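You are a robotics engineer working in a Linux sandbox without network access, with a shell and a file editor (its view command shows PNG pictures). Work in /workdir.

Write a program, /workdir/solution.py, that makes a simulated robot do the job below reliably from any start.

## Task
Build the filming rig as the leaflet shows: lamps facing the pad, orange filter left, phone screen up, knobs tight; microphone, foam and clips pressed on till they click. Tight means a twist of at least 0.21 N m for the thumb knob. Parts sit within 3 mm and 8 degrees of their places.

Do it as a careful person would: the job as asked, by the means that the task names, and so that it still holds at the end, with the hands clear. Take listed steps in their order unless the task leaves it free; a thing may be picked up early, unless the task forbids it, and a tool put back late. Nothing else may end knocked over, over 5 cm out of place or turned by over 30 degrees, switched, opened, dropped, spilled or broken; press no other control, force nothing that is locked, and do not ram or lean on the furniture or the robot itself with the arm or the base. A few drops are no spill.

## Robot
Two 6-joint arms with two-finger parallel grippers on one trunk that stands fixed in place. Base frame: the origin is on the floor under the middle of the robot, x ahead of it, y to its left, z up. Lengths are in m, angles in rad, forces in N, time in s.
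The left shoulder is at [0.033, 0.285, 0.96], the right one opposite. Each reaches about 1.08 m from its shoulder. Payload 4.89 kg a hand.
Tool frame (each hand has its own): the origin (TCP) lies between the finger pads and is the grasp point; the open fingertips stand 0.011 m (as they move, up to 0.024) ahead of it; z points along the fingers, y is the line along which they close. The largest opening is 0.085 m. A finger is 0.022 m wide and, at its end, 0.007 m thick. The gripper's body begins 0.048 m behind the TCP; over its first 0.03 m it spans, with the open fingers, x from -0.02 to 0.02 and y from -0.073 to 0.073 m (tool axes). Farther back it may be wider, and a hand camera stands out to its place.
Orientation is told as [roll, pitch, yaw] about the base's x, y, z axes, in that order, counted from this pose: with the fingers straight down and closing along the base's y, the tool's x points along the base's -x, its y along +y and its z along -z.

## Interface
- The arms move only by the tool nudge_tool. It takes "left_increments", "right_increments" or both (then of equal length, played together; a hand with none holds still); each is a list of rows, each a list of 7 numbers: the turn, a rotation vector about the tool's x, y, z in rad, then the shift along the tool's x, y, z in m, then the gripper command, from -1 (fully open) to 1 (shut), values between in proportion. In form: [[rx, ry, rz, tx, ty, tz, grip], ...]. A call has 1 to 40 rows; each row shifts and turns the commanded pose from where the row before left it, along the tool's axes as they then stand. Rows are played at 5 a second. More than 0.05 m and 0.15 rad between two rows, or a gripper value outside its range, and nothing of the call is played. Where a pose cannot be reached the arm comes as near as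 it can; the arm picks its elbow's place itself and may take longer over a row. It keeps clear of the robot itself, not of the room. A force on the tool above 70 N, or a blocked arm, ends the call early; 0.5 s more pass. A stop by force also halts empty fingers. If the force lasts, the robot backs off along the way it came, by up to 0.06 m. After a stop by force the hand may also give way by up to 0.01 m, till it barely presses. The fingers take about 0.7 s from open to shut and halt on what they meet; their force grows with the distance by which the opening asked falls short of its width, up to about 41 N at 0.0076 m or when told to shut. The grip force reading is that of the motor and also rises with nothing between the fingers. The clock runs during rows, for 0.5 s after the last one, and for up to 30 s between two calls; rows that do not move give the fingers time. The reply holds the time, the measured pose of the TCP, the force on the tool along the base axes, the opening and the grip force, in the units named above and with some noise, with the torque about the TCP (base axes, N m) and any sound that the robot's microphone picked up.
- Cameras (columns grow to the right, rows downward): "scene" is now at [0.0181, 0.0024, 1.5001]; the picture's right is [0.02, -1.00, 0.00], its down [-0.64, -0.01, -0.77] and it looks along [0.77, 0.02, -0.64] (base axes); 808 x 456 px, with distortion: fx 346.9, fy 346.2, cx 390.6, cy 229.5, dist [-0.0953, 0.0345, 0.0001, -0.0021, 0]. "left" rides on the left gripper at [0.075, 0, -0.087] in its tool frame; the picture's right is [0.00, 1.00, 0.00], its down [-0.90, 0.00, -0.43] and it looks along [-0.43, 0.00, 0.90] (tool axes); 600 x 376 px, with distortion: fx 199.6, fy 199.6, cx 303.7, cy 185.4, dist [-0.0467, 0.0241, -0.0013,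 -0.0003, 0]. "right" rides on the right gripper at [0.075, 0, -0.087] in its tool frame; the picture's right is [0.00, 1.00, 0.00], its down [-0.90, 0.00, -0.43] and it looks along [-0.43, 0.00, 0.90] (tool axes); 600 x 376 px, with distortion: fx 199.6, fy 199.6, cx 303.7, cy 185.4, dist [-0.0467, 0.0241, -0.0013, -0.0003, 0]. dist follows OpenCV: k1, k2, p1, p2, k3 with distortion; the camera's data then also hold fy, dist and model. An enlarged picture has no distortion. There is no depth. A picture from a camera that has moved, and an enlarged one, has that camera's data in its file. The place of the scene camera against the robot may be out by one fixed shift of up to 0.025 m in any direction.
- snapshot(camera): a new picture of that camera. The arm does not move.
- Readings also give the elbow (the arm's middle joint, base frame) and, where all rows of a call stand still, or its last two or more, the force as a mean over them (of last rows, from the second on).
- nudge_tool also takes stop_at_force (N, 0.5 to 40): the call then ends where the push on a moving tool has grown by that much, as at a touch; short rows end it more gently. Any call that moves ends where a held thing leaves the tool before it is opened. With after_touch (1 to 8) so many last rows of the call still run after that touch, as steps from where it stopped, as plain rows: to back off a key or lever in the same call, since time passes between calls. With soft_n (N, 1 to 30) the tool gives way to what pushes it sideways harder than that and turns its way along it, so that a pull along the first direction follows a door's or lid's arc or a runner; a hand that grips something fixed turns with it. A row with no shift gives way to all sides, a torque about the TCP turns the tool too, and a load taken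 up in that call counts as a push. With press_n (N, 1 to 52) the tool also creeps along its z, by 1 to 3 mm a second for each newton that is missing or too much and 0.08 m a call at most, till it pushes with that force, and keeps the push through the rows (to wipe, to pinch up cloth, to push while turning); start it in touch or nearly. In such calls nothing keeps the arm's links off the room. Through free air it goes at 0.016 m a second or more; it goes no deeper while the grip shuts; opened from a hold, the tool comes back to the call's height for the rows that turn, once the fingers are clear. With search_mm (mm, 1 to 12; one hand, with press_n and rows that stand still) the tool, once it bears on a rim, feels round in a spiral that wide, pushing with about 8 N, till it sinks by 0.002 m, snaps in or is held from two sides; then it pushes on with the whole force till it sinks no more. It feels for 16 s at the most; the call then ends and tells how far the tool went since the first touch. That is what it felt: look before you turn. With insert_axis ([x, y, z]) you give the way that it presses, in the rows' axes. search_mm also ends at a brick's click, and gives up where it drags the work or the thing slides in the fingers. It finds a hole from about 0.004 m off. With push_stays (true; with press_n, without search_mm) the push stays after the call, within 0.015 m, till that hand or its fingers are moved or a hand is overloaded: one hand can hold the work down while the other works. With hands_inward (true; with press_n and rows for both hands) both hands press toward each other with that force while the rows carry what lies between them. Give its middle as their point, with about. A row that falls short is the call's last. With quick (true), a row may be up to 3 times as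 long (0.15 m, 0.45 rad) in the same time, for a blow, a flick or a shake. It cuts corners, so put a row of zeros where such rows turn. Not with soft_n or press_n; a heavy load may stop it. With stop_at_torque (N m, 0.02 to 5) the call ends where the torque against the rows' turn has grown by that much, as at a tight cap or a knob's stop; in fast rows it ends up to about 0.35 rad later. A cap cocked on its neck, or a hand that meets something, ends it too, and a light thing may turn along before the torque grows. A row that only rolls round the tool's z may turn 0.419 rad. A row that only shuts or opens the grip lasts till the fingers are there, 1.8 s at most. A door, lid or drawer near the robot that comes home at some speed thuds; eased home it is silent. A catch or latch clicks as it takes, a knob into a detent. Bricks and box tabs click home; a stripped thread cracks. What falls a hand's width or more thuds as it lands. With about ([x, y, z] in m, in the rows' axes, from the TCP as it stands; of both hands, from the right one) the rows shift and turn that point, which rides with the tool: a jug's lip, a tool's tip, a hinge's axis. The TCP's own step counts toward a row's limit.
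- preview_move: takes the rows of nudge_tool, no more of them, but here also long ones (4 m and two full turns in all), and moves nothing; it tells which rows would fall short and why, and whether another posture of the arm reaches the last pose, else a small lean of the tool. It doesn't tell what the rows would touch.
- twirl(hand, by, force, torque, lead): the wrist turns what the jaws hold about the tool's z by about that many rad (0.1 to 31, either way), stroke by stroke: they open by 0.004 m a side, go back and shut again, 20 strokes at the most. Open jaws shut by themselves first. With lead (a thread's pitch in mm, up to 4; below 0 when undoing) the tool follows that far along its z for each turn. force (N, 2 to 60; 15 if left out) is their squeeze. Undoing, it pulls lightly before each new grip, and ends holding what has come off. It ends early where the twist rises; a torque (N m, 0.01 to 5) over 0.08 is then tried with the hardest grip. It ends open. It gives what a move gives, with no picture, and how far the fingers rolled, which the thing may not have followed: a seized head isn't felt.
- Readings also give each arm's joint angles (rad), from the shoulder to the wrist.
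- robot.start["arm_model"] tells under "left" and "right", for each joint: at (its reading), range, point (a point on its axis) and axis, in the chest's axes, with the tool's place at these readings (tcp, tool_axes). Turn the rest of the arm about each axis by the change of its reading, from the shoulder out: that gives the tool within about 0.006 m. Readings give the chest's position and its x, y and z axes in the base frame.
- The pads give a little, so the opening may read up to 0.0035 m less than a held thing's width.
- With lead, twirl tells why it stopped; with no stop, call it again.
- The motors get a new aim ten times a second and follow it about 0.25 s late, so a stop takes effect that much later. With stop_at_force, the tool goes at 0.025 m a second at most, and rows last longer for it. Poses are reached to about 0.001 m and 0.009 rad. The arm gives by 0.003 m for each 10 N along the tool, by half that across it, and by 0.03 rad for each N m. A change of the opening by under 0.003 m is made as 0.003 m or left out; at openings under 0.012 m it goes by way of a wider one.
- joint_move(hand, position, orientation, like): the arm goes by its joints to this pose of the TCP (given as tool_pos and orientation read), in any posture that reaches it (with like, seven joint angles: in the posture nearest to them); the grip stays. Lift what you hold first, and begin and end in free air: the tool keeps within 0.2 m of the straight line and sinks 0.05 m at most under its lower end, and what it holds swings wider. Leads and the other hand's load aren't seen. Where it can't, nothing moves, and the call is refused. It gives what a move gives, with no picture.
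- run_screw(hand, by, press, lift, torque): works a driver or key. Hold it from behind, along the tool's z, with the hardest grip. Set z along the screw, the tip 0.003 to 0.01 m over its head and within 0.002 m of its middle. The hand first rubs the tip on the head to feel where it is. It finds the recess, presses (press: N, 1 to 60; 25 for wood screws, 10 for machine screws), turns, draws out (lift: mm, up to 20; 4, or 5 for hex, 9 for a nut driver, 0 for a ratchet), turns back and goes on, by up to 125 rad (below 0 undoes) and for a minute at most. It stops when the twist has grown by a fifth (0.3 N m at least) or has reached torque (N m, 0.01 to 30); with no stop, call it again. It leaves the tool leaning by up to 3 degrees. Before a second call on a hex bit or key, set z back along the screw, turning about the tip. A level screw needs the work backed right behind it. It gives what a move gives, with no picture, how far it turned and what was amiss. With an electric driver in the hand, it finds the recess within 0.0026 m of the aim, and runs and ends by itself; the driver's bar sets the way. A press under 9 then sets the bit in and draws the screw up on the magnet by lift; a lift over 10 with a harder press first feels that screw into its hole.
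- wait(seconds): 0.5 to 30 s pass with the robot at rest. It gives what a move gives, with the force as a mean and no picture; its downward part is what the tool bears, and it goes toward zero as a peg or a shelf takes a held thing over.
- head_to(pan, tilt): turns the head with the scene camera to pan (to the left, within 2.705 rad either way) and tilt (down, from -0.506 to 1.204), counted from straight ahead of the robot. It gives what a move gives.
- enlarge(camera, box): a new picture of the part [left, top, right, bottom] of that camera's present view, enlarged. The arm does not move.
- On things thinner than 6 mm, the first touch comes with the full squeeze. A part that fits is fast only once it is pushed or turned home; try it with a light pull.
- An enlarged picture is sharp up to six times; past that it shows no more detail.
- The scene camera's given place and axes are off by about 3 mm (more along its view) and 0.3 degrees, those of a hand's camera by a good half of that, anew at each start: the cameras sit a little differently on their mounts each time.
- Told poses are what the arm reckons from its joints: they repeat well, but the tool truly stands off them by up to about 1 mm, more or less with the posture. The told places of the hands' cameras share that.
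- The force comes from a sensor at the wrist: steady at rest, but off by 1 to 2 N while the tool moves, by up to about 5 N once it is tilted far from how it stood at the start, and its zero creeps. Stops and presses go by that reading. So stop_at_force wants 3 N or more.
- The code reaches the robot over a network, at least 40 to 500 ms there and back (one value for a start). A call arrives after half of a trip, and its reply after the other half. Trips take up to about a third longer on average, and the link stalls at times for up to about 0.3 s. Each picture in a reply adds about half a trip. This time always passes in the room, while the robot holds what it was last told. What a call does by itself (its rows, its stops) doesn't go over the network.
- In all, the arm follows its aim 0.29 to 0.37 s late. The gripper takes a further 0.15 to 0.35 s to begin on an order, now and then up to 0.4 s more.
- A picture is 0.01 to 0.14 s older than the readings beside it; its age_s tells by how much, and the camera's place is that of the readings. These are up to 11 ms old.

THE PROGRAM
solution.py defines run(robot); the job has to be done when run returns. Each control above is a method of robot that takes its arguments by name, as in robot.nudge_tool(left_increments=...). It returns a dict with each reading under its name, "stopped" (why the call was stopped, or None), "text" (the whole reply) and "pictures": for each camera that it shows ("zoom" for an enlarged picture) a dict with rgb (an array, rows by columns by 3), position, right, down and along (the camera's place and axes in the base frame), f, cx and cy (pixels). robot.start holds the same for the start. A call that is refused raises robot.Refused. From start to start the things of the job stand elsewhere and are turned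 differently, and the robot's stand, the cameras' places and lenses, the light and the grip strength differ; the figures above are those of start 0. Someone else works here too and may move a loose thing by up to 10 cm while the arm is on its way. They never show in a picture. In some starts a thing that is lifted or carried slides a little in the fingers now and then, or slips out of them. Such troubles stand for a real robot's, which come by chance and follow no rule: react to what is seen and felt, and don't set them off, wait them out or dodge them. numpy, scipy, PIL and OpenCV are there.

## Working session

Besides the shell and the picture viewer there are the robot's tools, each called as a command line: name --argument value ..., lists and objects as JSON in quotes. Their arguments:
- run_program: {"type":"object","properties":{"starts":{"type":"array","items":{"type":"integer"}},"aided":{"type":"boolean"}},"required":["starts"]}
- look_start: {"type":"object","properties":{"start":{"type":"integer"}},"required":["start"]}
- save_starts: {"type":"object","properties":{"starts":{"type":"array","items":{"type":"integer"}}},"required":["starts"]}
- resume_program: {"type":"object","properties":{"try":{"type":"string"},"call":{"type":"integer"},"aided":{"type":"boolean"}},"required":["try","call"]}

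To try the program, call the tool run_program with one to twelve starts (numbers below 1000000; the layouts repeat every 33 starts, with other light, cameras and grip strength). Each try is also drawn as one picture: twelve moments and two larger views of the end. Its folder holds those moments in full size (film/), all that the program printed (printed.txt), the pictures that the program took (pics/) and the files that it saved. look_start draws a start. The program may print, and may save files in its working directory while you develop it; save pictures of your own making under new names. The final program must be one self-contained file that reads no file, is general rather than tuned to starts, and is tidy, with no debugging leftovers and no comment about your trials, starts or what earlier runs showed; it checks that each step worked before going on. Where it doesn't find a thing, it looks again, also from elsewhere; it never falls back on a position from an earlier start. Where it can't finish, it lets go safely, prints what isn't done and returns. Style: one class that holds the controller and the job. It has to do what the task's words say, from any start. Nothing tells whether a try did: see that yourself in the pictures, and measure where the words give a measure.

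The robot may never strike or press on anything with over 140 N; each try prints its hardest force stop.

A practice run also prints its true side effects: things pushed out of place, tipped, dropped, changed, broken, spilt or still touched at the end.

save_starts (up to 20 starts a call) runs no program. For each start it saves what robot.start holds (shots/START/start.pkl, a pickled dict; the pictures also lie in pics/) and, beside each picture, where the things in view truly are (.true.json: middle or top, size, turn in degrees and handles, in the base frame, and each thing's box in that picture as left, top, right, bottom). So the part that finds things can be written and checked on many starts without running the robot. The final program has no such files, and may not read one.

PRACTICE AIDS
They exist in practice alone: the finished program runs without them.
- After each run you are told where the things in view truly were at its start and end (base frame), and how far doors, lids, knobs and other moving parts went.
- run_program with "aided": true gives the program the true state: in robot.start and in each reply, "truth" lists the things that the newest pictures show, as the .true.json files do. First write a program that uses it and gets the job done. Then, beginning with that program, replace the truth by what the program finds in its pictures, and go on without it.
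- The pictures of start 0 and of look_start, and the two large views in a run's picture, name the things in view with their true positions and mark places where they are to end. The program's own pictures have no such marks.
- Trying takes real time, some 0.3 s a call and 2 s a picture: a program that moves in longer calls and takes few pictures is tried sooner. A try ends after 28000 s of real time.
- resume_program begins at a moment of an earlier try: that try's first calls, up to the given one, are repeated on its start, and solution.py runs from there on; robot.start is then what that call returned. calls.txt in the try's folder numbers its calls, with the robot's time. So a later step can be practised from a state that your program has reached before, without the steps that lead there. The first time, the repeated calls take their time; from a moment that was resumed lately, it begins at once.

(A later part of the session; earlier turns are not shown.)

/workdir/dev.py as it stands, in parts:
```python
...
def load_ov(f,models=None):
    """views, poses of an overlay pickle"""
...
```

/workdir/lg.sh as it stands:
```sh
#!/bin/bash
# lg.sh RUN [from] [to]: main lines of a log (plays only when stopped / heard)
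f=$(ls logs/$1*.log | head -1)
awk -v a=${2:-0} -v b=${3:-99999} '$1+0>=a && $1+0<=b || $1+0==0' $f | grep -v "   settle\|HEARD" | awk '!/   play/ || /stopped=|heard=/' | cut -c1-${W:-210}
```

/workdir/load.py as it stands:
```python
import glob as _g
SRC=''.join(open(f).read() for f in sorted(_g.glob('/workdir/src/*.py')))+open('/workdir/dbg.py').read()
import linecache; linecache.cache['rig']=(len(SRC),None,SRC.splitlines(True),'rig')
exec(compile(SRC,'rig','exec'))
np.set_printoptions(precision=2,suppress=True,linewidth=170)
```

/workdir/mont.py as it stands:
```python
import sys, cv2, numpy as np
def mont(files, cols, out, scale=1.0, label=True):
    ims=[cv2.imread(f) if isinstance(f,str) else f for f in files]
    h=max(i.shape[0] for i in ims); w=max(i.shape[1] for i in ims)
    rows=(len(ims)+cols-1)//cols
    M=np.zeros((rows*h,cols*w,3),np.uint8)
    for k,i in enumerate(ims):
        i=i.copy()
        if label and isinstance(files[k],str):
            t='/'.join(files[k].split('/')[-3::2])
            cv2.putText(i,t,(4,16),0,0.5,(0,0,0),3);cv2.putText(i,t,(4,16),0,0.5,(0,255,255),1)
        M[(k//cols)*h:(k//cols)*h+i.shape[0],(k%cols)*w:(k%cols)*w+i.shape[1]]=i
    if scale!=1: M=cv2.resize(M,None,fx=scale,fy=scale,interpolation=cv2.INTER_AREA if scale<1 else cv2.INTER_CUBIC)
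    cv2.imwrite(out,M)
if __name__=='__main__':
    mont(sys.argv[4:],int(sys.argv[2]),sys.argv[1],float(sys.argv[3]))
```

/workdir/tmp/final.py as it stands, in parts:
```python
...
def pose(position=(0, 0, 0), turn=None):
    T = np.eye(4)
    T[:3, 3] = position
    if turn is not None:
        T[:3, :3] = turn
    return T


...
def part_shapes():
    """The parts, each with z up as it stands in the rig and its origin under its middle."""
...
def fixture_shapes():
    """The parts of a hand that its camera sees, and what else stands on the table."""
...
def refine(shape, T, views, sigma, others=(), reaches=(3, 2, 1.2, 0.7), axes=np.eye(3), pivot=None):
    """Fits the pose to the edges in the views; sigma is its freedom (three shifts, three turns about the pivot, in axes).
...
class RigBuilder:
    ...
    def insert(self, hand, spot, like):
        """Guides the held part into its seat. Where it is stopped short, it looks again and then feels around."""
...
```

```bash
cd /workdir; W=170 ./lg.sh 019_start15 | grep -v " stock [^b]\| stock bat\| stock bl\| stock br" | grep -v "checkpoint\|   play.*FORCE" | cut -c1-150 | head -220
```

```text
   3    12 calibrate right 0.91 [ 1.17 -0.18 -1.95]
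  23    59 calibrate left 0.91 [-1.69  0.01  0.21]
  34    81 stock base 0.85 at [797. 136. 760.] up [-0. -0.  1.] low 740.3 
  38    94 base 0.95 d [0.2 0.5 0.3] r [-0.   0.   0.1]
  42   128 inspect pad support 0.99 of [0.99 0.99] d [ 0.3  0.4 -0.2] r [ 0.   0.1 -0.1] at [862. 456. 754.] up [0. 0. 1.] low 747.5
  42   128 PLAN pad 0.54 left 1 tilt [0.09 0.  ] w 58.20
  45   134 pick pad left gap 78.2 support 1.00 d [ 0.2 -0.1  0.1] r [ 0.  -0.1  0. ]
  50   145 hold [0.95 0.96 0.95] d [-0.   0.   0.1] r [0.1 0.2 0.1] open 58.1
  54   156 host base 2 support 0.90 d [-0.65 -0.32  0.65] r [-0.09  0.07  0.07] lean [0.08 0.09]
  56   159 hold [0.88 0.88 0.88] d [ 0. -0.  0.] r [ 0.   0.1 -0.1] open 58.1
  59   167 IN 0 6 short -0.4 off [-0.3  0.1 -0.4] r [ 0.   0.  -0.1] F [0.6 0.7 1.3]
  62   171 RESULT pad 1 1.00 [-0.56  0.   -0.39] 0.3 deg
  67   188 inspect microphone support 0.94 of [0.94 0.95] d [0.3 0.1 0.7] r [-0.9 -0.1 16.7] at [ 912. -237.  793.] up [-0.   -0.02  1.  ] low 748.8
  67   188 PLAN microphone 0.39 right 1 tilt [0.91 0.12] w 17.80
  70   194 pick microphone right gap 37.8 support 0.94 d [0.2 0.3 0.1] r [ 0.3  0.1 -0.1]
  75   205 hold [0.98 0.98 0.89] d [ 0.3  0.  -0.4] r [0.5 0.4 0. ] open 18.0
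  79   216 host base 2 support 0.82 d [ 0.37  1.07 -0.05] r [ 0.01 -0.01  0.13] lean [0.07 0.08]
  81   219 hold [0.98 0.98 0.93] d [ 0.2  0.  -0.1] r [-0.1  0.1  0. ] open 18.0
  87   235 IN 0 6 short 1.0 off [-0.3 -0.4  1. ] r [0.1 0.  0.2] F [-0.1  0.   1.3]
  89   240 PUSHED 24 [-1.   0.1  1.1]
  93   246 RESULT microphone 1 0.98 [ 0.1  -0.05 -0.04] 0.2 deg
  97   254 inspect foam support 1.00 of [1.   0.62] d [-0.4 -0.1  8.4] r [-22.7 178.4  -0.5] at [676. -57. 765.] up [ 0.   -0.01  1.  ] low 748.1
  97   254 PLAN foam 0.44 left 1 tilt [0.38 0.23] w 30.00
 101   269 pick foam left gap 50.0 support 1.00 d [ 0.6 -0.7 -0.1] r [-0.  0. -0.]
 106   280 hold [1.   0.85 0.84] d [0.2 0.  0.3] r [-0.1 -0.3  0. ] open 25.8
 110   291 host microphone 2 support 0.93 d [-0.53 -0.85 -0.43] r [ 0.    0.06 -0.01] lean [-0.02  0.21]
 112   295 hold [0.99 0.89 0.97] d [-0.3  0.   0.3] r [-0.  -0.2  0. ] open 29.9
 120   315 IN 0 6 short -0.7 off [-0.7 -0.5 -0.7] r [-0.2 -0.1  0.2] F [1.  0.7 0.1]
 123   319 RESULT foam 1 1.00 [ 0.2   0.11 -0.88] 0.4 deg
 127   330 inspect lamp support 0.95 of [0.95 0.95] d [-0.4 -0.5 -0.5] r [-0.   0.1  0.1] at [647. 324. 772.] up [0. 0. 1.] low 747.4
 127   330 PLAN right lamp 0.31 left 1 tilt [0.14 0.11] w 39.70
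 130   336 pick lamp left gap 59.7 support 1.00 d [ 0.2 -0.4  0.2] r [-0.  -0.2 -0. ]
 135   348 hold [0.97 0.97 0.98] d [ 0.  -0.   0.5] r [-0.2  0.  -0. ] open 40.1
 139   359 host base 2 support 0.85 d [ 0.39 -0.61 -0.05] r [-0.1   0.04 -0.13] lean [0.11 0.18]
 141   362 hold [0.97 0.97 0.76] d [-0.1 -0.   0.4] r [-0.1 -0.4 -0. ] open 40.1
 145   375 IN 0 6 short -0.5 off [ 0.2 -0.5 -0.2] r [ 0.3 -0.1 -0. ] F [0.3 2.6 0. ]
 148   379 RESULT right lamp 1 1.00 [ 0.11 -0.39 -0.38] 0.4 deg
 153   395 inspect lamp support 0.95 of [0.95 0.96] d [ 0. -1. -0.] r [-0.1 -0.   0. ] at [ 670. -128.  773.] up [-0.  0.  1.] low 748.2
 153   395 PLAN left lamp 0.31 left 1 tilt [0.12 0.21] w 39.70
 157   411 pick lamp left gap 59.7 support 0.92 d [ 0.2 -0.5 -0.3] r [-0.  -0.  -0.1]
 164   426 hold [0.97 0.97 0.79] d [-0.1 -0.   0.4] r [-0.2  0.5  0. ] open 40.1
 168   435 host base 2 support 0.98 d [ 0.55  0.07 -0.64] r [0.08 0.02 0.06] lean [0.13 0.11]
 170   437 hold [0.97 0.97 0.96] d [-0.  -0.   0.1] r [-0.2  0.3  0.1] open 40.1
 178   458 IN 0 6 short -0.4 off [-0.1  0.4  0.7] r [-0.2 -0.1  0. ] F [-0.6  2.5  0.5]
 181   462 RESULT left lamp 1 0.98 [ 0.   -0.5   0.61] 0.2 deg
 185   472 inspect battery support 0.82 of [0.82 0.82] d [ 0.4  0.  -0.1] r [-0.5  0.2 -0. ] at [635. 435. 767.] up [-0.    0.01  1.  ] low 747.8
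 185   472 PLAN right battery 0.41 left 1 tilt [0.48 0.25] w 10.80
 188   478 pick battery left gap 30.8 support 1.00 d [-0.4 -0.2  0. ] r [ 0.1  0.  -0.2]
 195   493 hold [0.96 0.69 0.96] d [ 0.3 -0.1 -0. ] r [ 0.  -0.4  0. ] open 11.2
 199   503 host lamp 2 support 0.91 d [-0.54 -0.57  0.56] r [-0.01  0.07 -0.16] lean [-0.1  -0.17]
 201   506 hold [1.   1.   0.87] d [ 0.1  0.  -0.2] r [ 0.  -0.2  0. ] open 10.9
 205   519 IN 0 6 short 0.2 off [0.2 0.3 0.2] r [0.2 0.1 0.2] F [-0.5  0.5  1.5]
 208   522 RESULT right battery 1 1.00 [0.36 0.13 0.58] 0.5 deg
 213   538 inspect battery support 0.99 of [0.99 0.98] d [-0.2  0.1 -0.2] r [-0.4 -0.2  0.4] at [759. -95. 767.] up [-0.01 -0.    1.  ] low 748.1
 213   538 PLAN left battery 0.41 left 1 tilt [0.44 0.23] w 10.80
 217   554 pick battery left gap 30.8 support 1.00 d [-0.4 -1.2  0. ] r [ 0.1  0.1 -0.3]
 223   566 hold [1.   1.   0.93] d [-0.1 -0.1 -0.3] r [ 0.1 -0.1 -0. ] open 10.9
 227   575 host lamp 2 support 0.96 d [-0.99 -0.11  0.16] r [-0.14 -0.04 -0.13] lean [0.18 0.19]
 229   578 hold [0.94 0.87 0.75] d [ 0.1 -0.  -0.2] r [ 0.1  0.  -0. ] open 10.9
 236   597 IN 0 6 short -0.2 off [-0.3  0.1 -0.2] r [-0.1  0.1  0.1] F [0.  0.1 1.4]
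 239   600 RESULT left battery 1 0.99 [-0.15 -0.37 -0.45] 0.2 deg
 243   611 inspect orange filter support 0.99 of [0.57 0.99] d [-0.6 -0.3 -0.5] r [ 0.1 -0.2  0.2] at [739. 430. 774.] up [ 0. -0.  1.] low 747.5
 243   611 PLAN orange filter 0.85 left 1 tilt [0.2  0.26] w 3.10
 246   619 pick orange filter left gap 23.1 support 0.84 d [0.8 0.3 0. ] r [-0.2  0.   0.8]
 253   634 hold [0.96 0.97 0.94] d [-0.1 -0.3 -0.1] r [ 0.2  0.1 -0.1] open 3.1
 257   642 host lamp 2 support 0.92 d [ 0.01 -0.21  0.39] r [-0.06 -0.08 -0.14] lean [0.11 0.24]
 259   645 hold [1.   1.   0.94] d [ 0.   0.2 -0. ] r [-0.1  0.   0.1] open 3.1
 264   662 IN 0 6 short -0.2 off [-0.5 -0.  -0.2] r [-0.2 -0.2  0. ] F [0.7 0.4 1.4]
 267   666 RESULT orange filter 1 1.00 [ 0.07 -0.24 -0.56] 0.3 deg
 272   684 inspect blue filter support 0.98 of [0.99 0.98] d [-0.2 -0.7  0.5] r [-0.7 -0.1 -1.1] at [ 760. -141.  775.] up [-0.01 -0.    1.  ] low 748
 272   684 PLAN blue filter 1.01 left 1 tilt [0.66 0.2 ] w 3.10
 276   699 pick blue filter left gap 23.1 support 1.00 d [-0.6 -0.5 -0. ] r [ 0.2  0.  -0.6]
 283   714 hold [0.83 0.71 0.68] d [-0.4  0.  -0.2] r [0.1 0.1 0. ] open 3.1
 287   722 host lamp 2 support 0.95 d [-0.01 -0.07  0.28] r [0.1  0.06 0.24] lean [-0.05 -0.27]
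 289   726 hold [1.   0.85 0.8 ] d [ 0.   0.1 -0. ] r [-0.2 -0.   0. ] open 3.1
 299   747 IN 0 6 short 37.3 off [ 0.9 -1.5 37.3] r [-0.1 -0.3  0.1] F [-0.3  0.3  0.2]
 305   755 host lamp 2 support 0.94 d [ 0.03  0.06 -0.42] r [ 0.   -0.02 -0.16] lean [-0.07 -0.27]
 307   758 hold [0.89 0.87 0.92] d [-0.   0.2  0. ] r [-0.2 -0.   0. ] open 3.1
 314   778 IN 1 6 short 1.0 off [0.1 0.5 1. ] r [ 0.1  0.1 -0.2] F [ 0.8 -0.2  1.6]
 317   783 RESULT blue filter 1 0.99 [-0.09  0.31  1.29] 0.3 deg
 321   790 inspect upright support 0.75 of [0.75 0.74] d [ 0.6 -0.6 -0.6] r [ 0.2 -0.  90.2] at [900. 355. 833.] up [0. 0. 1.] low 747.5
 321   790 PLAN left upright 0.45 left 1 tilt [14.88 14.88] w 19.70
 324   798 pick upright left gap 39.7 support 0.90 d [ 0.4 -0.5  0.1] r [ 0.1 -0.  -0.1]
 329   809 hold [0.88 0.88 0.86] d [ 0.7 -0.  -0. ] r [0.2 0.2 0. ] open 20.1
 333   818 host base 2 support 0.96 d [-0.96  0.23  0.17] r [-0.02 -0.16 -0.15] lean [-0.03  0.12]
 335   820 hold [0.99 0.99 0.99] d [ 0.  -0.1  0. ] r [ 0.1  0.  -0. ] open 20.1
 340   837 IN 0 6 short 0.9 off [-0.2  0.3  0.9] r [0. 0. 0.] F [ 0.  -0.2  0.9]
 343   841 RESULT left upright 1 0.96 [ 0.26 -0.36  1.44] 0.3 deg
 348   859 inspect upright support 0.85 of [0.85 0.86] d [ 0.4 -1.2  1. ] r [-0.4 -0.3 -0.1] at [910. -48. 835.] up [ 0.   -0.01  1.  ] low 749.0
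 348   859 PLAN right upright 0.45 right 1 tilt [15.25 14.88] w 19.70
 351   868 pick upright right gap 39.7 support 0.94 d [-0.2  1.4 -0.1] r [ 0.2 -0.1 -0.1]
 356   879 hold [0.94 0.8  0.69] d [-0.2  0.   0.2] r [-0.1  0.4  0. ] open 20.1
 360   888 host base 2 support 0.82 d [-0.09  0.05  0.37] r [0.07 0.03 0.21] lean [0.01 0.05]
 362   891 hold [0.95 0.87 0.95] d [0. 0. 0.] r [ 0.1  0.1 -0.1] open 20.1
 365   903 IN 0 6 short 2.0 off [ 0.3 -0.6  2. ] r [-0.1  0.  -0.2] F [-0.9 -0.7  1.5]
 366   905 IN 0 14 short 2.0 off [ 0.7 -1.2  2. ] r [-0.2 -0.3 -0.2] F [-0.7 -0.1  1.8]
 372   914 host base 2 support 0.80 d [-0.03 -0.1   0.12] r [-0.    0.06  0.04] lean [0.07 0.05]
 374   917 hold [0.95 0.89 0.95] d [ 0.   0.1 -0.1] r [-0.2  0.1  0. ] open 20.1
 379   933 IN 1 6 short 2.2 off [ 0.5 -0.5  2.2] r [-0.1 -0.1 -0.2] F [-1.  -0.6  1.7]
 380   936 IN 1 14 short 2.2 off [ 0.6 -0.5  2.2] r [-0.1 -0.3 -0.2] F [-0.8 -0.4  1.8]
 384   942 hold [0.95 0.85 0.94] d [-0.  0.  0.] r [-0.  0. -0.] open 20.1
 390   960 IN 2 6 short 2.0 off [ 0.8 -0.6  2. ] r [-0.1 -0.3 -0.2] F [ 0.4 -0.2  1.6]
 393   964 RESULT right upright 1 0.90 [0.22 0.25 1.95] 0.5 deg
 398   978 inspect bridge support 0.94 of [0.94 0.94] d [ 0.6 -0.3 -0.5] r [  0.1  -0.2 180. ] at [705. 537. 754.] up [ 0. -0.  1.] low 747.5
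 398   978 PLAN bridge 0.69 left 1 tilt [0.13 0.06] w 62.80
 401   986 pick bridge left gap 82.8 support 0.97 d [0.1 0.4 0.2] r [-0.  -0.1  0. ]
 407  1000 hold [0.93 0.93 0.93] d [ 0.2  0.1 -0.4] r [0.1 0.4 0.1] open 62.9
 411  1009 host upright 2 support 0.84 d [-0.15 -0.83 -0.07] r [-0.11 -0.03 -0.15] lean [0.28 0.  ]
 415  1016 host upright 2 support 0.88 d [ 0.24 -0.69 -0.08] r [-0.11  0.04  0.02] lean [-0.18 -0.25]
 417  1020 hold [0.88 0.89 0.89] d [ 0.2 -0.  -0. ] r [ 0.1 -0.1  0. ] open 62.9
 426  1043 IN 0 6 short -0.8 off [-0.4  0.2 -0.8] r [ 0.1  0.1 -0. ] F [-0.2  0.4  1.5]
 429  1047 RESULT bridge 1 0.95 [ 0.31 -0.09 -0.6 ] 0.2 deg
 433  1057 inspect knob support 0.94 of [0.94 0.92] d [ 0.6  0.3 -0.6] r [-0.1  0.2 21.3] at [734. 342. 757.] up [-0. -0.  1.] low 747.7
 433  1057 PLAN right knob 0.58 left 1 tilt [0.2  0.31] w 31.80
 436  1066 pick knob left gap 51.8 support 1.00 d [ 0.5 -0.8 -0. ] r [-0. -0. -0.]
 441  1077 hold [1.   1.   0.79] d [ 0.3 -0.   0.2] r [-0.   0.1 -0. ] open 31.3
 445  1086 host upright 2 support 0.79 d [0.21 0.08 0.06] r [-0.01  0.   -0.  ] lean [-0.18 -0.24]
 447  1088 hold [1.   0.99 0.75] d [ 0.1  0.  -0.1] r [ 0.  -0.2  0. ] open 31.3
 450  1097 IN 0 6 short -1.0 off [-0.3 -0.  -1. ] r [ 0.1  0.1 -0.3] F [-0.5  0.   1.2]
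 453  1101 RESULT right knob 1 0.99 [ 0.05  0.25 -1.07] 0.3 deg
 453  1101 stroke left 31 0.00
 456  1109 knob turned 0.0 support 1.00 d [-1.   0.1 -0.1] r [-0. -0.  0.] [684.16 116.32 914.78]
 459  1123   stroke done 30.0 False [0.] open 32.0
 464  1145   stroke done 30.0 False [0.] open 31.3
 467  1154 knob turned 7.9 support 1.00 d [ 0.3 -0.1  0.3] r [-0.  0. -0.] [684.45 116.24 913.64]
 470  1168   stroke done 30.0 False [0.] open 32.0
 475  1191   stroke done 30.0 False [0.] open 31.3
 478  1200 knob turned 15.7 support 1.00 d [ 0.1 -0.1 -0.1] r [-0.  0. -0.] [684.54 116.13 912.06]
 481  1212   stroke done 30.0 False [0.] open 32.0
 486  1235   stroke done 30.0 False [0.] open 31.3
 489  1245 knob turned 23.6 support 1.00 d [-0.   0.1 -0. ] r [-0.  0. -0.] [684.51 116.18 910.54]
 492  1258   stroke done 30.0 False [0.] open 32.0
 497  1279   stroke done 30.0 False [0.] open 31.3
 500  1288 knob turned 31.4 support 1.00 d [-0.2 -0.  -0.1] r [-0.  0. -0.] [684.32 116.16 908.95]
 503  1302   stroke done 30.0 False [0.] open 32.0
 508  1323    play left 32 {'stop_at_torque': 0.12} miss [ 0.6 -0.1 -0.2] [ 0.1 -0.4 81.6] F [-0.7  0.   0.4] open 31.3 stopped=stopped in row 20 (lef
 516  1337   stroke done 22.1 True [0.   0.11 0.2  0.23 0.29 0.3  0.3  0.34 0.36] open 31.3
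 523  1356 inspect knob support 0.97 of [0.98 0.97] d [-0.2  0.1  0.5] r [-0.4  0.1 -0. ] at [760. -60. 758.] up [-0.   -0.01  1.  ] low 748.9
 523  1356 PLAN left knob 0.65 left 1 tilt [14.58 14.72] w 31.80
 527  1372 pick knob left gap 51.8 support 0.96 d [ 0.5 -1.9 -0.1] r [ 0. -0. -0.]
 532  1384 hold [0.93 0.97 0.73] d [-0.1  0.   0.9] r [-0. -0.  0.] open 31.3
 536  1392 host upright 2 support 0.79 d [-0.22 -0.85  0.15] r [-0.  0. -0.] lean [0.29 0.01]
 538  1395 hold [0.91 0.91 0.9 ] d [-0.2  0.   0.2] r [-0.  0.  0.] open 31.3
 541  1403 IN 0 6 short -0.4 off [-0.5  0.4 -0.4] r [0.3 0.3 0.3] F [-0.4  0.7  1.1]
 544  1407 RESULT left knob 1 0.99 [-0.06 -0.21 -0.33] 0.5 deg
 544  1407 stroke left 15 10.00
 547  1418 knob turned 0.0 support 0.99 d [0.4 0.7 0.2] r [-0.  0. -0.] [904.58  96.55 915.23]
 550  1430   stroke done 14.0 False [0.] open 31.6
 555  1448   stroke done 14.0 False [0.] open 31.6
 560  1463   stroke done 14.0 False [0.] open 31.6
 565  1479   stroke done 14.0 False [0.] open 31.6
 568  1484 knob turned 7.3 support 1.00 d [-0.1  0.9 -0.1] r [-0. -0. -0.] [904.53  97.44 913.76]
 571  1494   stroke done 14.0 False [0.] open 31.6
 576  1511   stroke done 14.0 False [0.] open 31.6
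 581  1527   stroke done 14.0 False [0.] open 31.6
 586  1543   stroke done 14.0 False [0.] open 31.6
 589  1548 knob turned 14.7 support 1.00 d [ 0.4 -0.2 -0. ] r [-0. -0.  0.] [904.88  97.2  912.34]
 592  1559   stroke done 14.0 False [0.] open 31.6
 597  1574   stroke done 14.0 False [0.] open 31.3
 602  1591   stroke done 14.0 False [0.] open 32.0
 607  1608   stroke done 14.0 False [0.] open 31.3
 610  1613 knob turned 22.0 support 1.00 d [ 0.   0.2 -0.2] r [-0.  0.  0.] [904.89  97.36 910.72]
 613  1624   stroke done 14.0 False [0.] open 32.0
 619  1642   stroke done 14.0 False [0.] open 31.3
 626  1661   stroke done 14.0 False [0.] open 32.0
 631  1676   stroke done 14.0 False [0.] open 31.3
 634  1681 knob turned 29.3 support 1.00 d [-0.2 -0.1 -0.3] r [-0. -0.  0.] [904.65  97.27 908.99]
 637  1691   stroke done 14.0 False [0.] open 32.0
 643  1709   stroke done 14.0 False [0.] open 31.3
 648  1725   stroke done 14.0 False [0.] open 32.0
 653  1742   stroke done 14.0 False [0.] open 31.3
 656  1748 knob turned 36.7 support 1.00 d [0.  0.1 0. ] r [-0. -0.  0.] [904.67  97.38 907.62]
 659  1757    play left 16 {'stop_at_torque': 0.12} miss [-1.4 -1.6  0.1] [-0.  -0.  38.7] F [-0.5 -0.3  0.7] open 32.0 stopped=stopped in row 11 (lef
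 668  1774   stroke done 14.1 True [0.   0.1  0.13 0.22 0.24 0.26 0.23 0.23 0.09 0.29] open 31.3
 679  1797   stroke done 2.9 True [0.   0.21 0.17 0.15 0.3  0.3  0.34 0.35] open 30.9
 686  1817 inspect phone support 0.95 of [0.81 0.95] d [-0.6  0.2 -0.4] r [ 0.1 -0.  -0.2] at [ 752. -245.  760.] up [-0. -0.  1.] low 755.9
 686  1817 PLAN phone 1.04 right 1 tilt [14.99 14.91] w 56.00
 689  1823 pick phone right gap 76.0 support 0.98 d [-0.3 -0.3 -0.1] r [-0.1 -0.   0.1]
 695  1836 hold [0.94 0.89 0.84] d [-0.6 -0.  -0.1] r [0.  0.1 0.1] open 56.1
 699  1849 host bridge 2 support 0.97 d [0.44 1.19 0.72] r [ 0.01 -0.    0.33] lean [0.09 0.1 ]
 701  1852 hold [0.98 0.99 0.98] d [-0.1  0.1  0.2] r [-0.1  0.2  0.1] open 56.1
 704  1861 IN 0 6 short 0.7 off [-0.3  0.5  0.7] r [-0.1 -0.2  0. ] F [-0.5  0.8  0.1]
 707  1864 RESULT phone 1 1.00 [ 0.22 -0.38  0.72] 0.2 deg
 711  1874 inspect clip support 0.99 of [0.99 0.99] d [ 0.4 -0.8 -0.5] r [-0.4  0.3  0.6] at [847. -79. 757.] up [-0.01  0.    1.  ] low 747.7
 711  1874 PLAN right clip 0.56 right 1 tilt [14.48 14.91] w 71.00
 715  1888 pick clip right gap 85.0 support 0.78 d [0.1 0.3 0.1] r [ 0.  0. -0.]
 720  1899 hold [0.92 0.96 0.99] d [-4.2 -0.  -0. ] r [ -0.1 -28.4   0.2] open 70.7
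 725  1918 host bridge 2 support 0.99 d [-0.08  0.04  0.02] r [ 0.04 -0.04  0.08] lean [0.06 0.06]
 727  1920 hold [1.   1.   0.93] d [ 0.4 -0.  -0.6] r [-0.1  0.6  0.1] open 70.7
 733  1936 IN 0 6 short 1.2 off [0.2 0.1 1.2] r [ 0.4 -0.1  0.3] F [-2.   1.2 -1.3]
 735  1942 PUSHED 24 [-1.3  0.9 18.3]
 742  1967 PUSHED 28 [-0.4 -0.1  2.6]
 748  1983 PUSHED 34 [-0.7 -0.4  2.7]
 754  2000 PUSHED 40 [0.3 0.2 3.6]
 757  2003 RESULT right clip 1 0.40 [0.45 0.49 0.85] 0.8 deg
 763  2015 RESULT right clip 3 0.44 [2.13 0.42 2.87] 0.4 deg
 763  2015 TROUBLE clip it does not sit in its place
 768  2031 inspect clip support 0.71 of [0.71 0.13] d [  17.6   11.  -154.9] r [ 14.1 177.9  10.1] at [775. 123. 761.] up [-0.03  0.11 -0.99] low 747.
 768  2031 TROUBLE clip no grip serves
 772  2041 inspect clip support 0.99 of [0.99 0.91] d [-0.3 -1.1  3.6] r [   3.4   10.3 -178.9] at [807. 330. 753.] up [0.   0.12 0.99] low 739.3
 772  2041 PLAN right clip 0.46 left 1 tilt [6.91 0.1 ] w 71.00
 775  2048 pick clip left gap 85.0 support 0.98 d [ 0.3  0.1 -0.2] r [-0.   0.1  0. ]
 781  2061 hold [0.97 0.99 0.62] d [-0.1 -0.1 -0.7] r [ 0.2  0.5 -0.2] open 70.7
 785  2070 host bridge 2 support 0.87 d [ 0.11 -1.15 -0.1 ] r [-0.01  0.01 -0.04] lean [-0.08  0.02]
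 787  2072 hold [0.95 0.93 0.93] d [-0.  -0.  -0.2] r [ 0.  -0.5 -0. ] open 70.7
 791  2081 IN 0 6 short 18.5 off [ 0.   0.4 18.5] r [ 0.2  0.  -0. ] F [-0.4 -0.5  1.1]
 797  2089 host bridge 2 support 0.85 d [ 0.03  0.07 -0.2 ] r [-0.04  0.   -0.01] lean [-0.08  0.06]
 799  2092 hold [0.95 0.74 0.66] d [ 0.  -0.  -0.1] r [-0.  -0.2 -0. ] open 70.7
 803  2100 IN 1 6 short 18.4 off [ 0.   0.3 18.4] r [ 0.3 -0.1 -0.1] F [-0.6  0.4  1.4]
 807  2105 hold [0.95 0.87 0.97] d [-0.1  0.   0.1] r [-0.  -0.1 -0. ] open 70.7
 810  2111 IN 2 6 short 18.5 off [ 0.  -0.1 18.5] r [ 0.3 -0.2  0.1] F [-0.3  0.4  1. ]
 814  2116 hold [0.95 0.99 0.88] d [ 0. -0. -0.] r [-0.  0. -0.] open 70.7
 817  2122 IN 3 6 short 18.7 off [ 0.1  0.1 18.7] r [0.4 0.2 0.1] F [-1.3  0.2  1.6]
 821  2127 hold [0.95 0.99 0.87] d [ 0. -0. -0.] r [-0.  0.  0.] open 70.7
 824  2133 IN 4 6 short 18.9 off [ 0.   0.2 18.9] r [-0.1  0.1  0.1] F [-0.9  0.6  0.9]
 828  2138 hold [0.95 0.99 0.83] d [ 0. -0. -0.] r [-0.  0. -0.] open 70.7
 830  2143 IN 5 6 short 18.3 off [ 0.   0.4 18.3] r [ 0.3 -0.   0.1] F [-0.8  0.   0.7]
 834  2148 hold [0.96 0.97 0.87] d [ 0. -0.  0.] r [-0.  0. -0.] open 70.7
 839  2158 IN 6 6 short 18.6 off [ 0.1  0.1 18.6] r [ 0.3 -0.   0.2] F [-0.2  0.4  1.4]
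 843  2163 hold [0.97 0.85 0.91] d [-0.  0.  0.] r [-0. -0. -0.] open 70.7
```

```bash
cd /workdir; ls runs/019_start26/ov | head -30 | tr '\n' ' '; python mont.py tmp/m.png 3 0.75 runs/019_start26/ov/0042_inspect0.jpg runs/019_start26/ov/0045_pick0.jpg runs/019_start26/ov/0051_hold0.jpg runs/019_start26/ov/0055_host0.jpg runs/019_start26/ov/0055_host1.jpg runs/019_start26/ov/0057_hold0.jpg
```

```text
0038_survey.pkl 0038_survey0.jpg 0038_survey1.jpg 0038_survey10.jpg 0038_survey11.jpg 0038_survey12.jpg 0038_survey13.jpg 0038_survey14.jpg 0038_survey2.jpg 0038_survey3.jpg 0038_survey4.jpg 0038_survey5.jpg 0038_survey6.jpg 0038_survey7.jpg 0038_survey8.jpg 0038_survey9.jpg 0042_inspect.pkl 0042_inspect0.jpg 0042_inspect1.jpg 0045_pick.pkl 0045_pick0.jpg 0051_hold.pkl 0051_hold0.jpg 0055_host.pkl 0055_host0.jpg 0055_host1.jpg 0057_hold.pkl 0057_hold0.jpg 0067_host.pkl 0067_host0.jpg 
```

View /workdir/tmp/m.png

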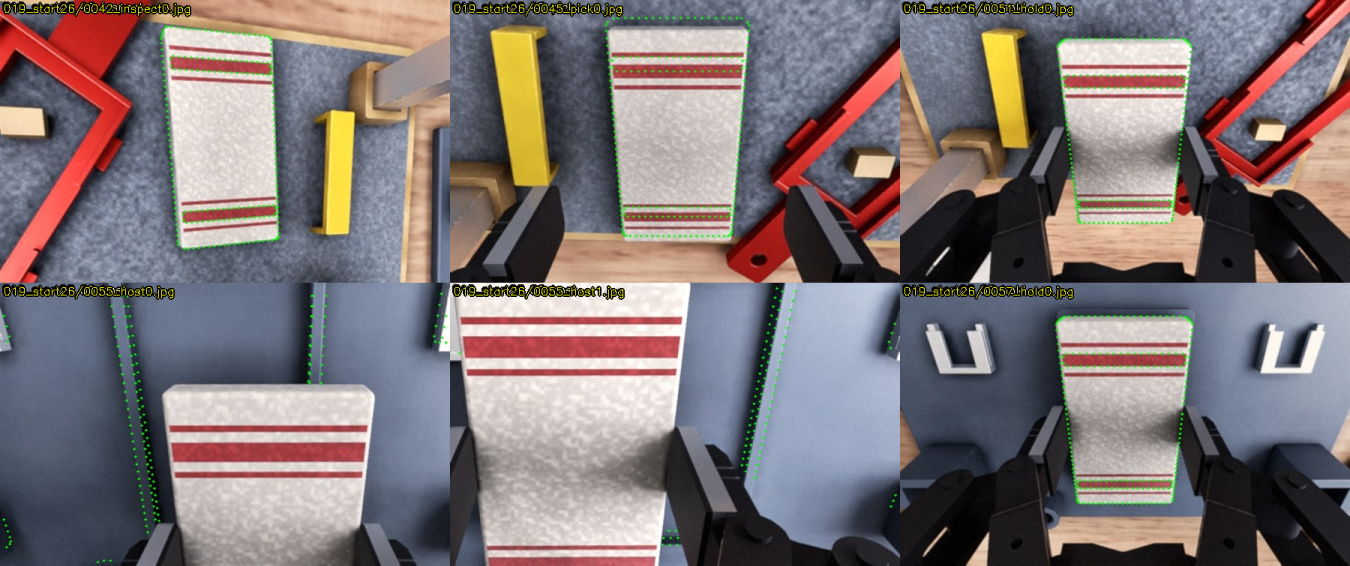

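```bash
cd /workdir; export OMP_NUM_THREADS=1 OPENBLAS_NUM_THREADS=1; python mont.py tmp/m.png 2 1.1 runs/019_start26/ov/0055_host0.jpg runs/019_start26/ov/0055_host1.jpg runs/019_start26/ov/0067_host0.jpg runs/019_start26/ov/0067_host1.jpg; cat > tmp/a.py <<'EOF'
import sys; sys.path.insert(0,'/workdir')
from dev import *
M=fixture_shapes(); S=part_shapes()
for n in ('0055','0067','0135'):
    V,(T,)=load_ov(f'runs/019_start26/ov/{n}_host.pkl',M)
    print(n,T[:3,3]*1000,np.degrees(np.arctan2(T[1,0],T[0,0])))
    for d in np.arange(-4,5,1.):
        T2,s=refine(S['base'],T@pose((0,d*MM,0)),V,[0.002,0.002,0.001,0.006,0.006,0.01],(),(1.2,.7,.5))
        print('  ',d,(inv(T)@T2)[:3,3]*1000,'%.2f'%s)
EOF
python tmp/a.py
```

```text
0055 [908.43 162.92 741.64] -85.96548194489411
   -4.0 [-0.05 -4.29  0.24] 0.40
   -3.0 [-0.05 -3.25  0.21] 0.39
   -2.0 [-0.07 -1.9   0.23] 0.41
   -1.0 [-0.06 -0.41  0.29] 0.44
   0.0 [-0.05  0.05  0.23] 0.44
   1.0 [-0.05  0.15  0.18] 0.44
   2.0 [-0.05  2.57  0.2 ] 0.47
   3.0 [-0.04  2.63  0.18] 0.46
   4.0 [-0.05  3.82  0.22] 0.44
0067 [908.16 162.99 741.89] -85.87526772791934
   -4.0 [ 0.01 -4.24  0.06] 0.38
   -3.0 [ 0.   -3.04  0.07] 0.39
   -2.0 [-0.   -1.98  0.07] 0.38
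   -1.0 [ 0.02 -1.2   0.07] 0.39
   0.0 [0.01 0.4  0.11] 0.43
   1.0 [0.   0.51 0.06] 0.43
   2.0 [0.03 2.87 0.12] 0.47
   3.0 [0.04 2.92 0.1 ] 0.47
   4.0 [-0.01  3.8   0.05] 0.45
0135 [908.02 163.1  741.69] -85.90345517742989
   -4.0 [ 0.02 -4.47 -0.02] 0.40
   -3.0 [ 0.   -2.81 -0.01] 0.41
   -2.0 [ 0.01 -2.44 -0.02] 0.41
   -1.0 [ 0.01 -0.79  0.01] 0.42
   0.0 [-0.02  0.21 -0.  ] 0.45
   1.0 [ 0.01  0.81 -0.  ] 0.45
   2.0 [ 0.01  2.05 -0.  ] 0.42
   3.0 [0.02 3.25 0.02] 0.48
   4.0 [ 0.03  3.31 -0.  ] 0.48
```

View /workdir/tmp/m.png

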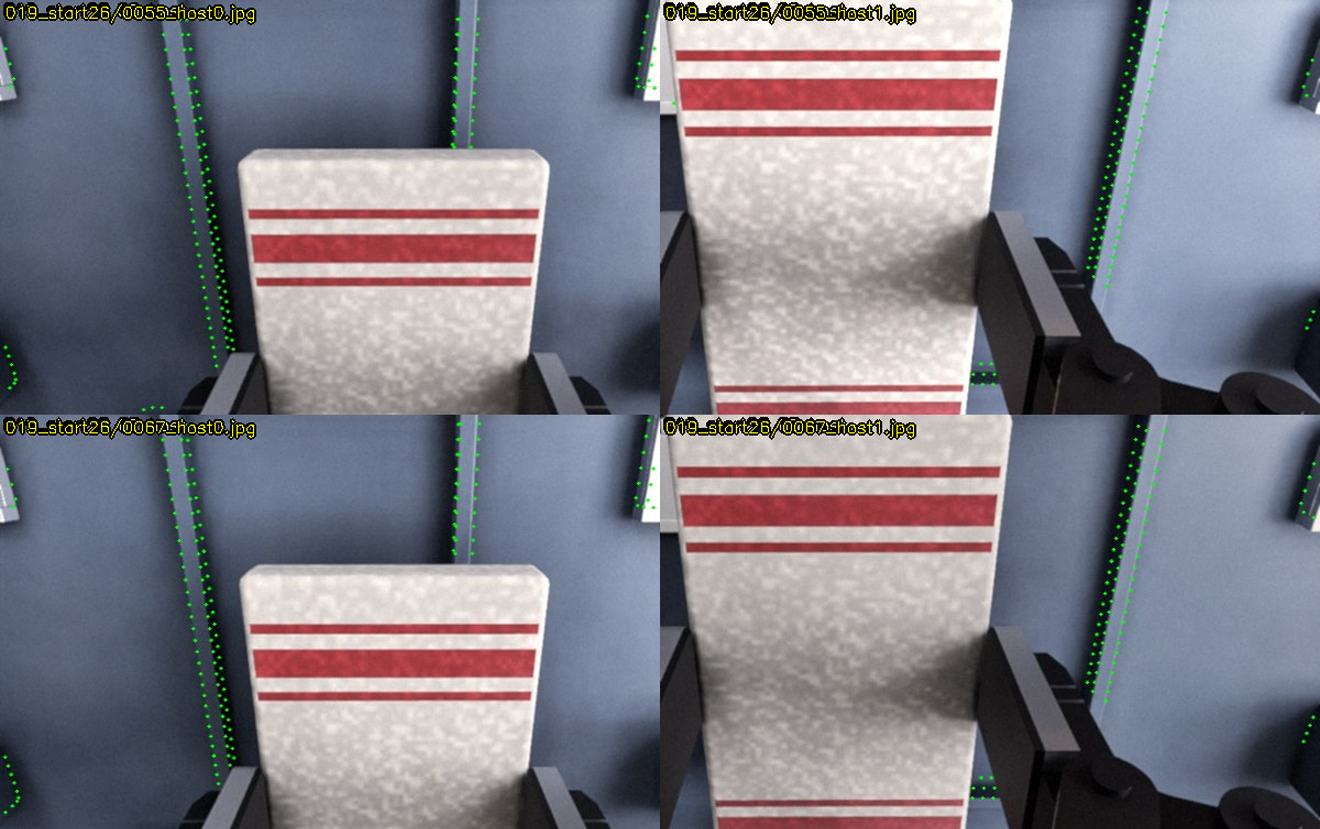

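```bash
cd /workdir; O=runs/019_start15/ov; python mont.py tmp/m.png 3 0.75 $O/0711_inspect0.jpg $O/0715_pick0.jpg $O/0720_hold0.jpg $O/0727_hold0.jpg $O/0757_result0.jpg $O/0763_result1.jpg $O/0768_inspect0.jpg $O/0785_host0.jpg $O/0787_hold0.jpg;  W=170 ./lg.sh 019_start15 843 | grep -v "IN \|hold\|checkpoint" | head -50 | cut -c1-170
```

```text
 845  2167    play left 23 {'stop_at_force': 6} miss [ 0.   0.2 26.7] [ 0.3 -0.1  0.2] F [-0.2  0.3  1.3] open 70.7 stopped=stopped in row 4 (left hand): FORCE
 851  2176 host bridge 2 support 0.84 d [ 0.18 -0.18 -0.49] r [-0.06 -0.03 -0.02] lean [-0.12  0.12]
 855  2183    play left 23 {'stop_at_force': 6} miss [ 0.4  0.6 26.5] [-0.1 -0.   0.2] F [0.  2.4 1.8] open 70.7 stopped=stopped in row 5 (left hand): FORCE
 862  2194    play left 23 {'stop_at_force': 6} miss [ 0.   0.4 26.5] [-0.   0.2  0.2] F [-0.3  2.4  2.2] open 70.7 stopped=stopped in row 5 (left hand): FORCE
 873  2214    play left 23 {'stop_at_force': 6} miss [ 0.2  0.2 26.9] [0.2 0.2 0.3] F [-0.8  4.   1.7] open 70.7 stopped=stopped in row 5 (left hand): FORCE
 882  2229    play left 23 {'stop_at_force': 6} miss [ 0.2  0.  26.6] [-0.1  0.2 -0.2] F [-0.5  0.8  1. ] open 70.7 stopped=stopped in row 4 (left hand): FORCE
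 889  2240    play left 23 {'stop_at_force': 6} miss [ 0.1  0.4 26.5] [ 0.6 -0.2  0.1] F [-0.9  3.3  1.6] open 70.7 stopped=stopped in row 5 (left hand): FORCE
 897  2253    play left 23 {'stop_at_force': 6} miss [-0.2 -0.  26.5] [-0.1  0.   0.1] F [-0.5  0.4  0.8] open 70.7 stopped=stopped in row 5 (left hand): FORCE
 903  2268    play left 17 {'stop_at_force': 4} miss [ 0.5 -0.   2.6] [ 0.4 -0.1 -0.2] F [-1.   0.2  1. ] open 70.7 stopped=stopped in row 16 (left hand): FORCE
 903  2268 PUT off [ 0.5  0.1 -0.4] r [ 0.4 -0.1 -0.2] F [-1.   0.2  1. ]
 905  2272 TROUBLE clip it does not go in
 937  2345 stock base 0.56 at [781. 446. 760.] up [0. 0. 1.] low 740.0 d [-15.3 308.7  -0.7] r [  -0.1   -0.1 -147.5]
 941  2356 base 0.43 d [-0.2  0.   0. ] r [ 0.   0.  -0.2]
 941  2356 stock clip 0.79 at [659. 348. 757.] up [-0. -0.  1.] low 748.0 d [-115.5  224.8   -3.6] r [  -8.3 -177.8  -10. ]
 941  2356 stock clip 0.01 at [692. 187. 758.] up [ 0.96 -0.28 -0.07] low 739.9 d [  32.1 -160.8    1.7] r [-124.8   28.1 -119. ]
 945  2368 inspect clip support 0.99 of [0.99 0.99] d [ 0.5 -0.3 -0.7] r [0.2 0.4 0.1] at [660. 347. 756.] up [-0.01  0.    1.  ] low 747.2
 945  2368 PLAN right clip 0.73 left 1 tilt [14.58 14.81] w 71.00
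 946  2371 TROUBLE clip no free way for the arm
 978  2445 stock base 0.57 at [772. 431. 760.] up [-0. -0.  1.] low 740.0 d [ -9.1 -14.7  -0. ] r [ -0.   -0.  129.6]
 982  2454 base 0.38 d [-0.3 -0.3  0. ] r [ 0.  -0.  -0.1]
 982  2454 TROUBLE clip the base can't be found
1014  2521 stock base 0.60 at [ 808. -103.  760.] up [-0.  0.  1.] low 740.3 d [  35.5 -534.6    0.3] r [   0.     0.  -153.7]
1019  2545 base 0.59 d [ 0.3 -0.   0.2] r [ 0.  0. -0.]
1019  2545 stock clip 0.81 at [659. 348. 757.] up [ 0. -0.  1.] low 748.0 d [-0.9  0.5  0.6] r [-0.2 -0.4 -0.1]
1019  2545 stock clip -0.13 at [784. 197. 757.] up [ 1.   -0.05  0.04] low 747.4 
1024  2562 inspect clip support 1.00 of [1. 1.] d [ 0.8  0.1 -0.6] r [ 0.1  0.4 -0.1] at [660. 348. 756.] up [-0.01  0.    1.  ] low 747.3
1024  2562 PLAN left clip 0.45 left 1 tilt [0.43 0.2 ] w 71.00
1027  2568 pick clip left gap 85.0 support 1.00 d [ 0.  -0.  -0.1] r [ 0.  -0.   0.1]
1036  2588 host bridge 2 support 0.27 d [-0.32  0.05  0.16] r [ 0.    0.01 -0.02] lean [ 0.2  -0.05]
1036  2588 TROUBLE clip the rig is not where it was
1068  2669 stock base 0.57 at [725. 445. 760.] up [0. 0. 1.] low 740.1 d [-82.8 548.7  -0.4] r [ -0.    0.  -89.7]
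1072  2681 base 0.36 d [-1.  -0.1 -0. ] r [-0.  -0.   0.3]
1072  2681 TROUBLE clip the base can't be found
1104  2752 stock base 0.59 at [782. 449. 760.] up [ 0. -0.  1.] low 740.0 d [56.9  3.6 -0.1] r [ 0.   0.  -3.9]
1108  2765 base 0.34 d [-0.  1. -0.] r [0. 0. 0.]
1108  2765 TROUBLE clip the base can't be found
1113  2783    play left 18 {'stop_at_force': 4} miss [ 0.  -0.2  2.1] [0.2 0.1 0.2] F [-0.6  0.4  1.6] open 70.7 stopped=stopped in row 17 (left hand): FORCE
1113  2783 PUT off [-0.1 -0.1 -0.9] r [ 0.2 -0.2  0.2] F [-0.6  0.4  1.6]
```

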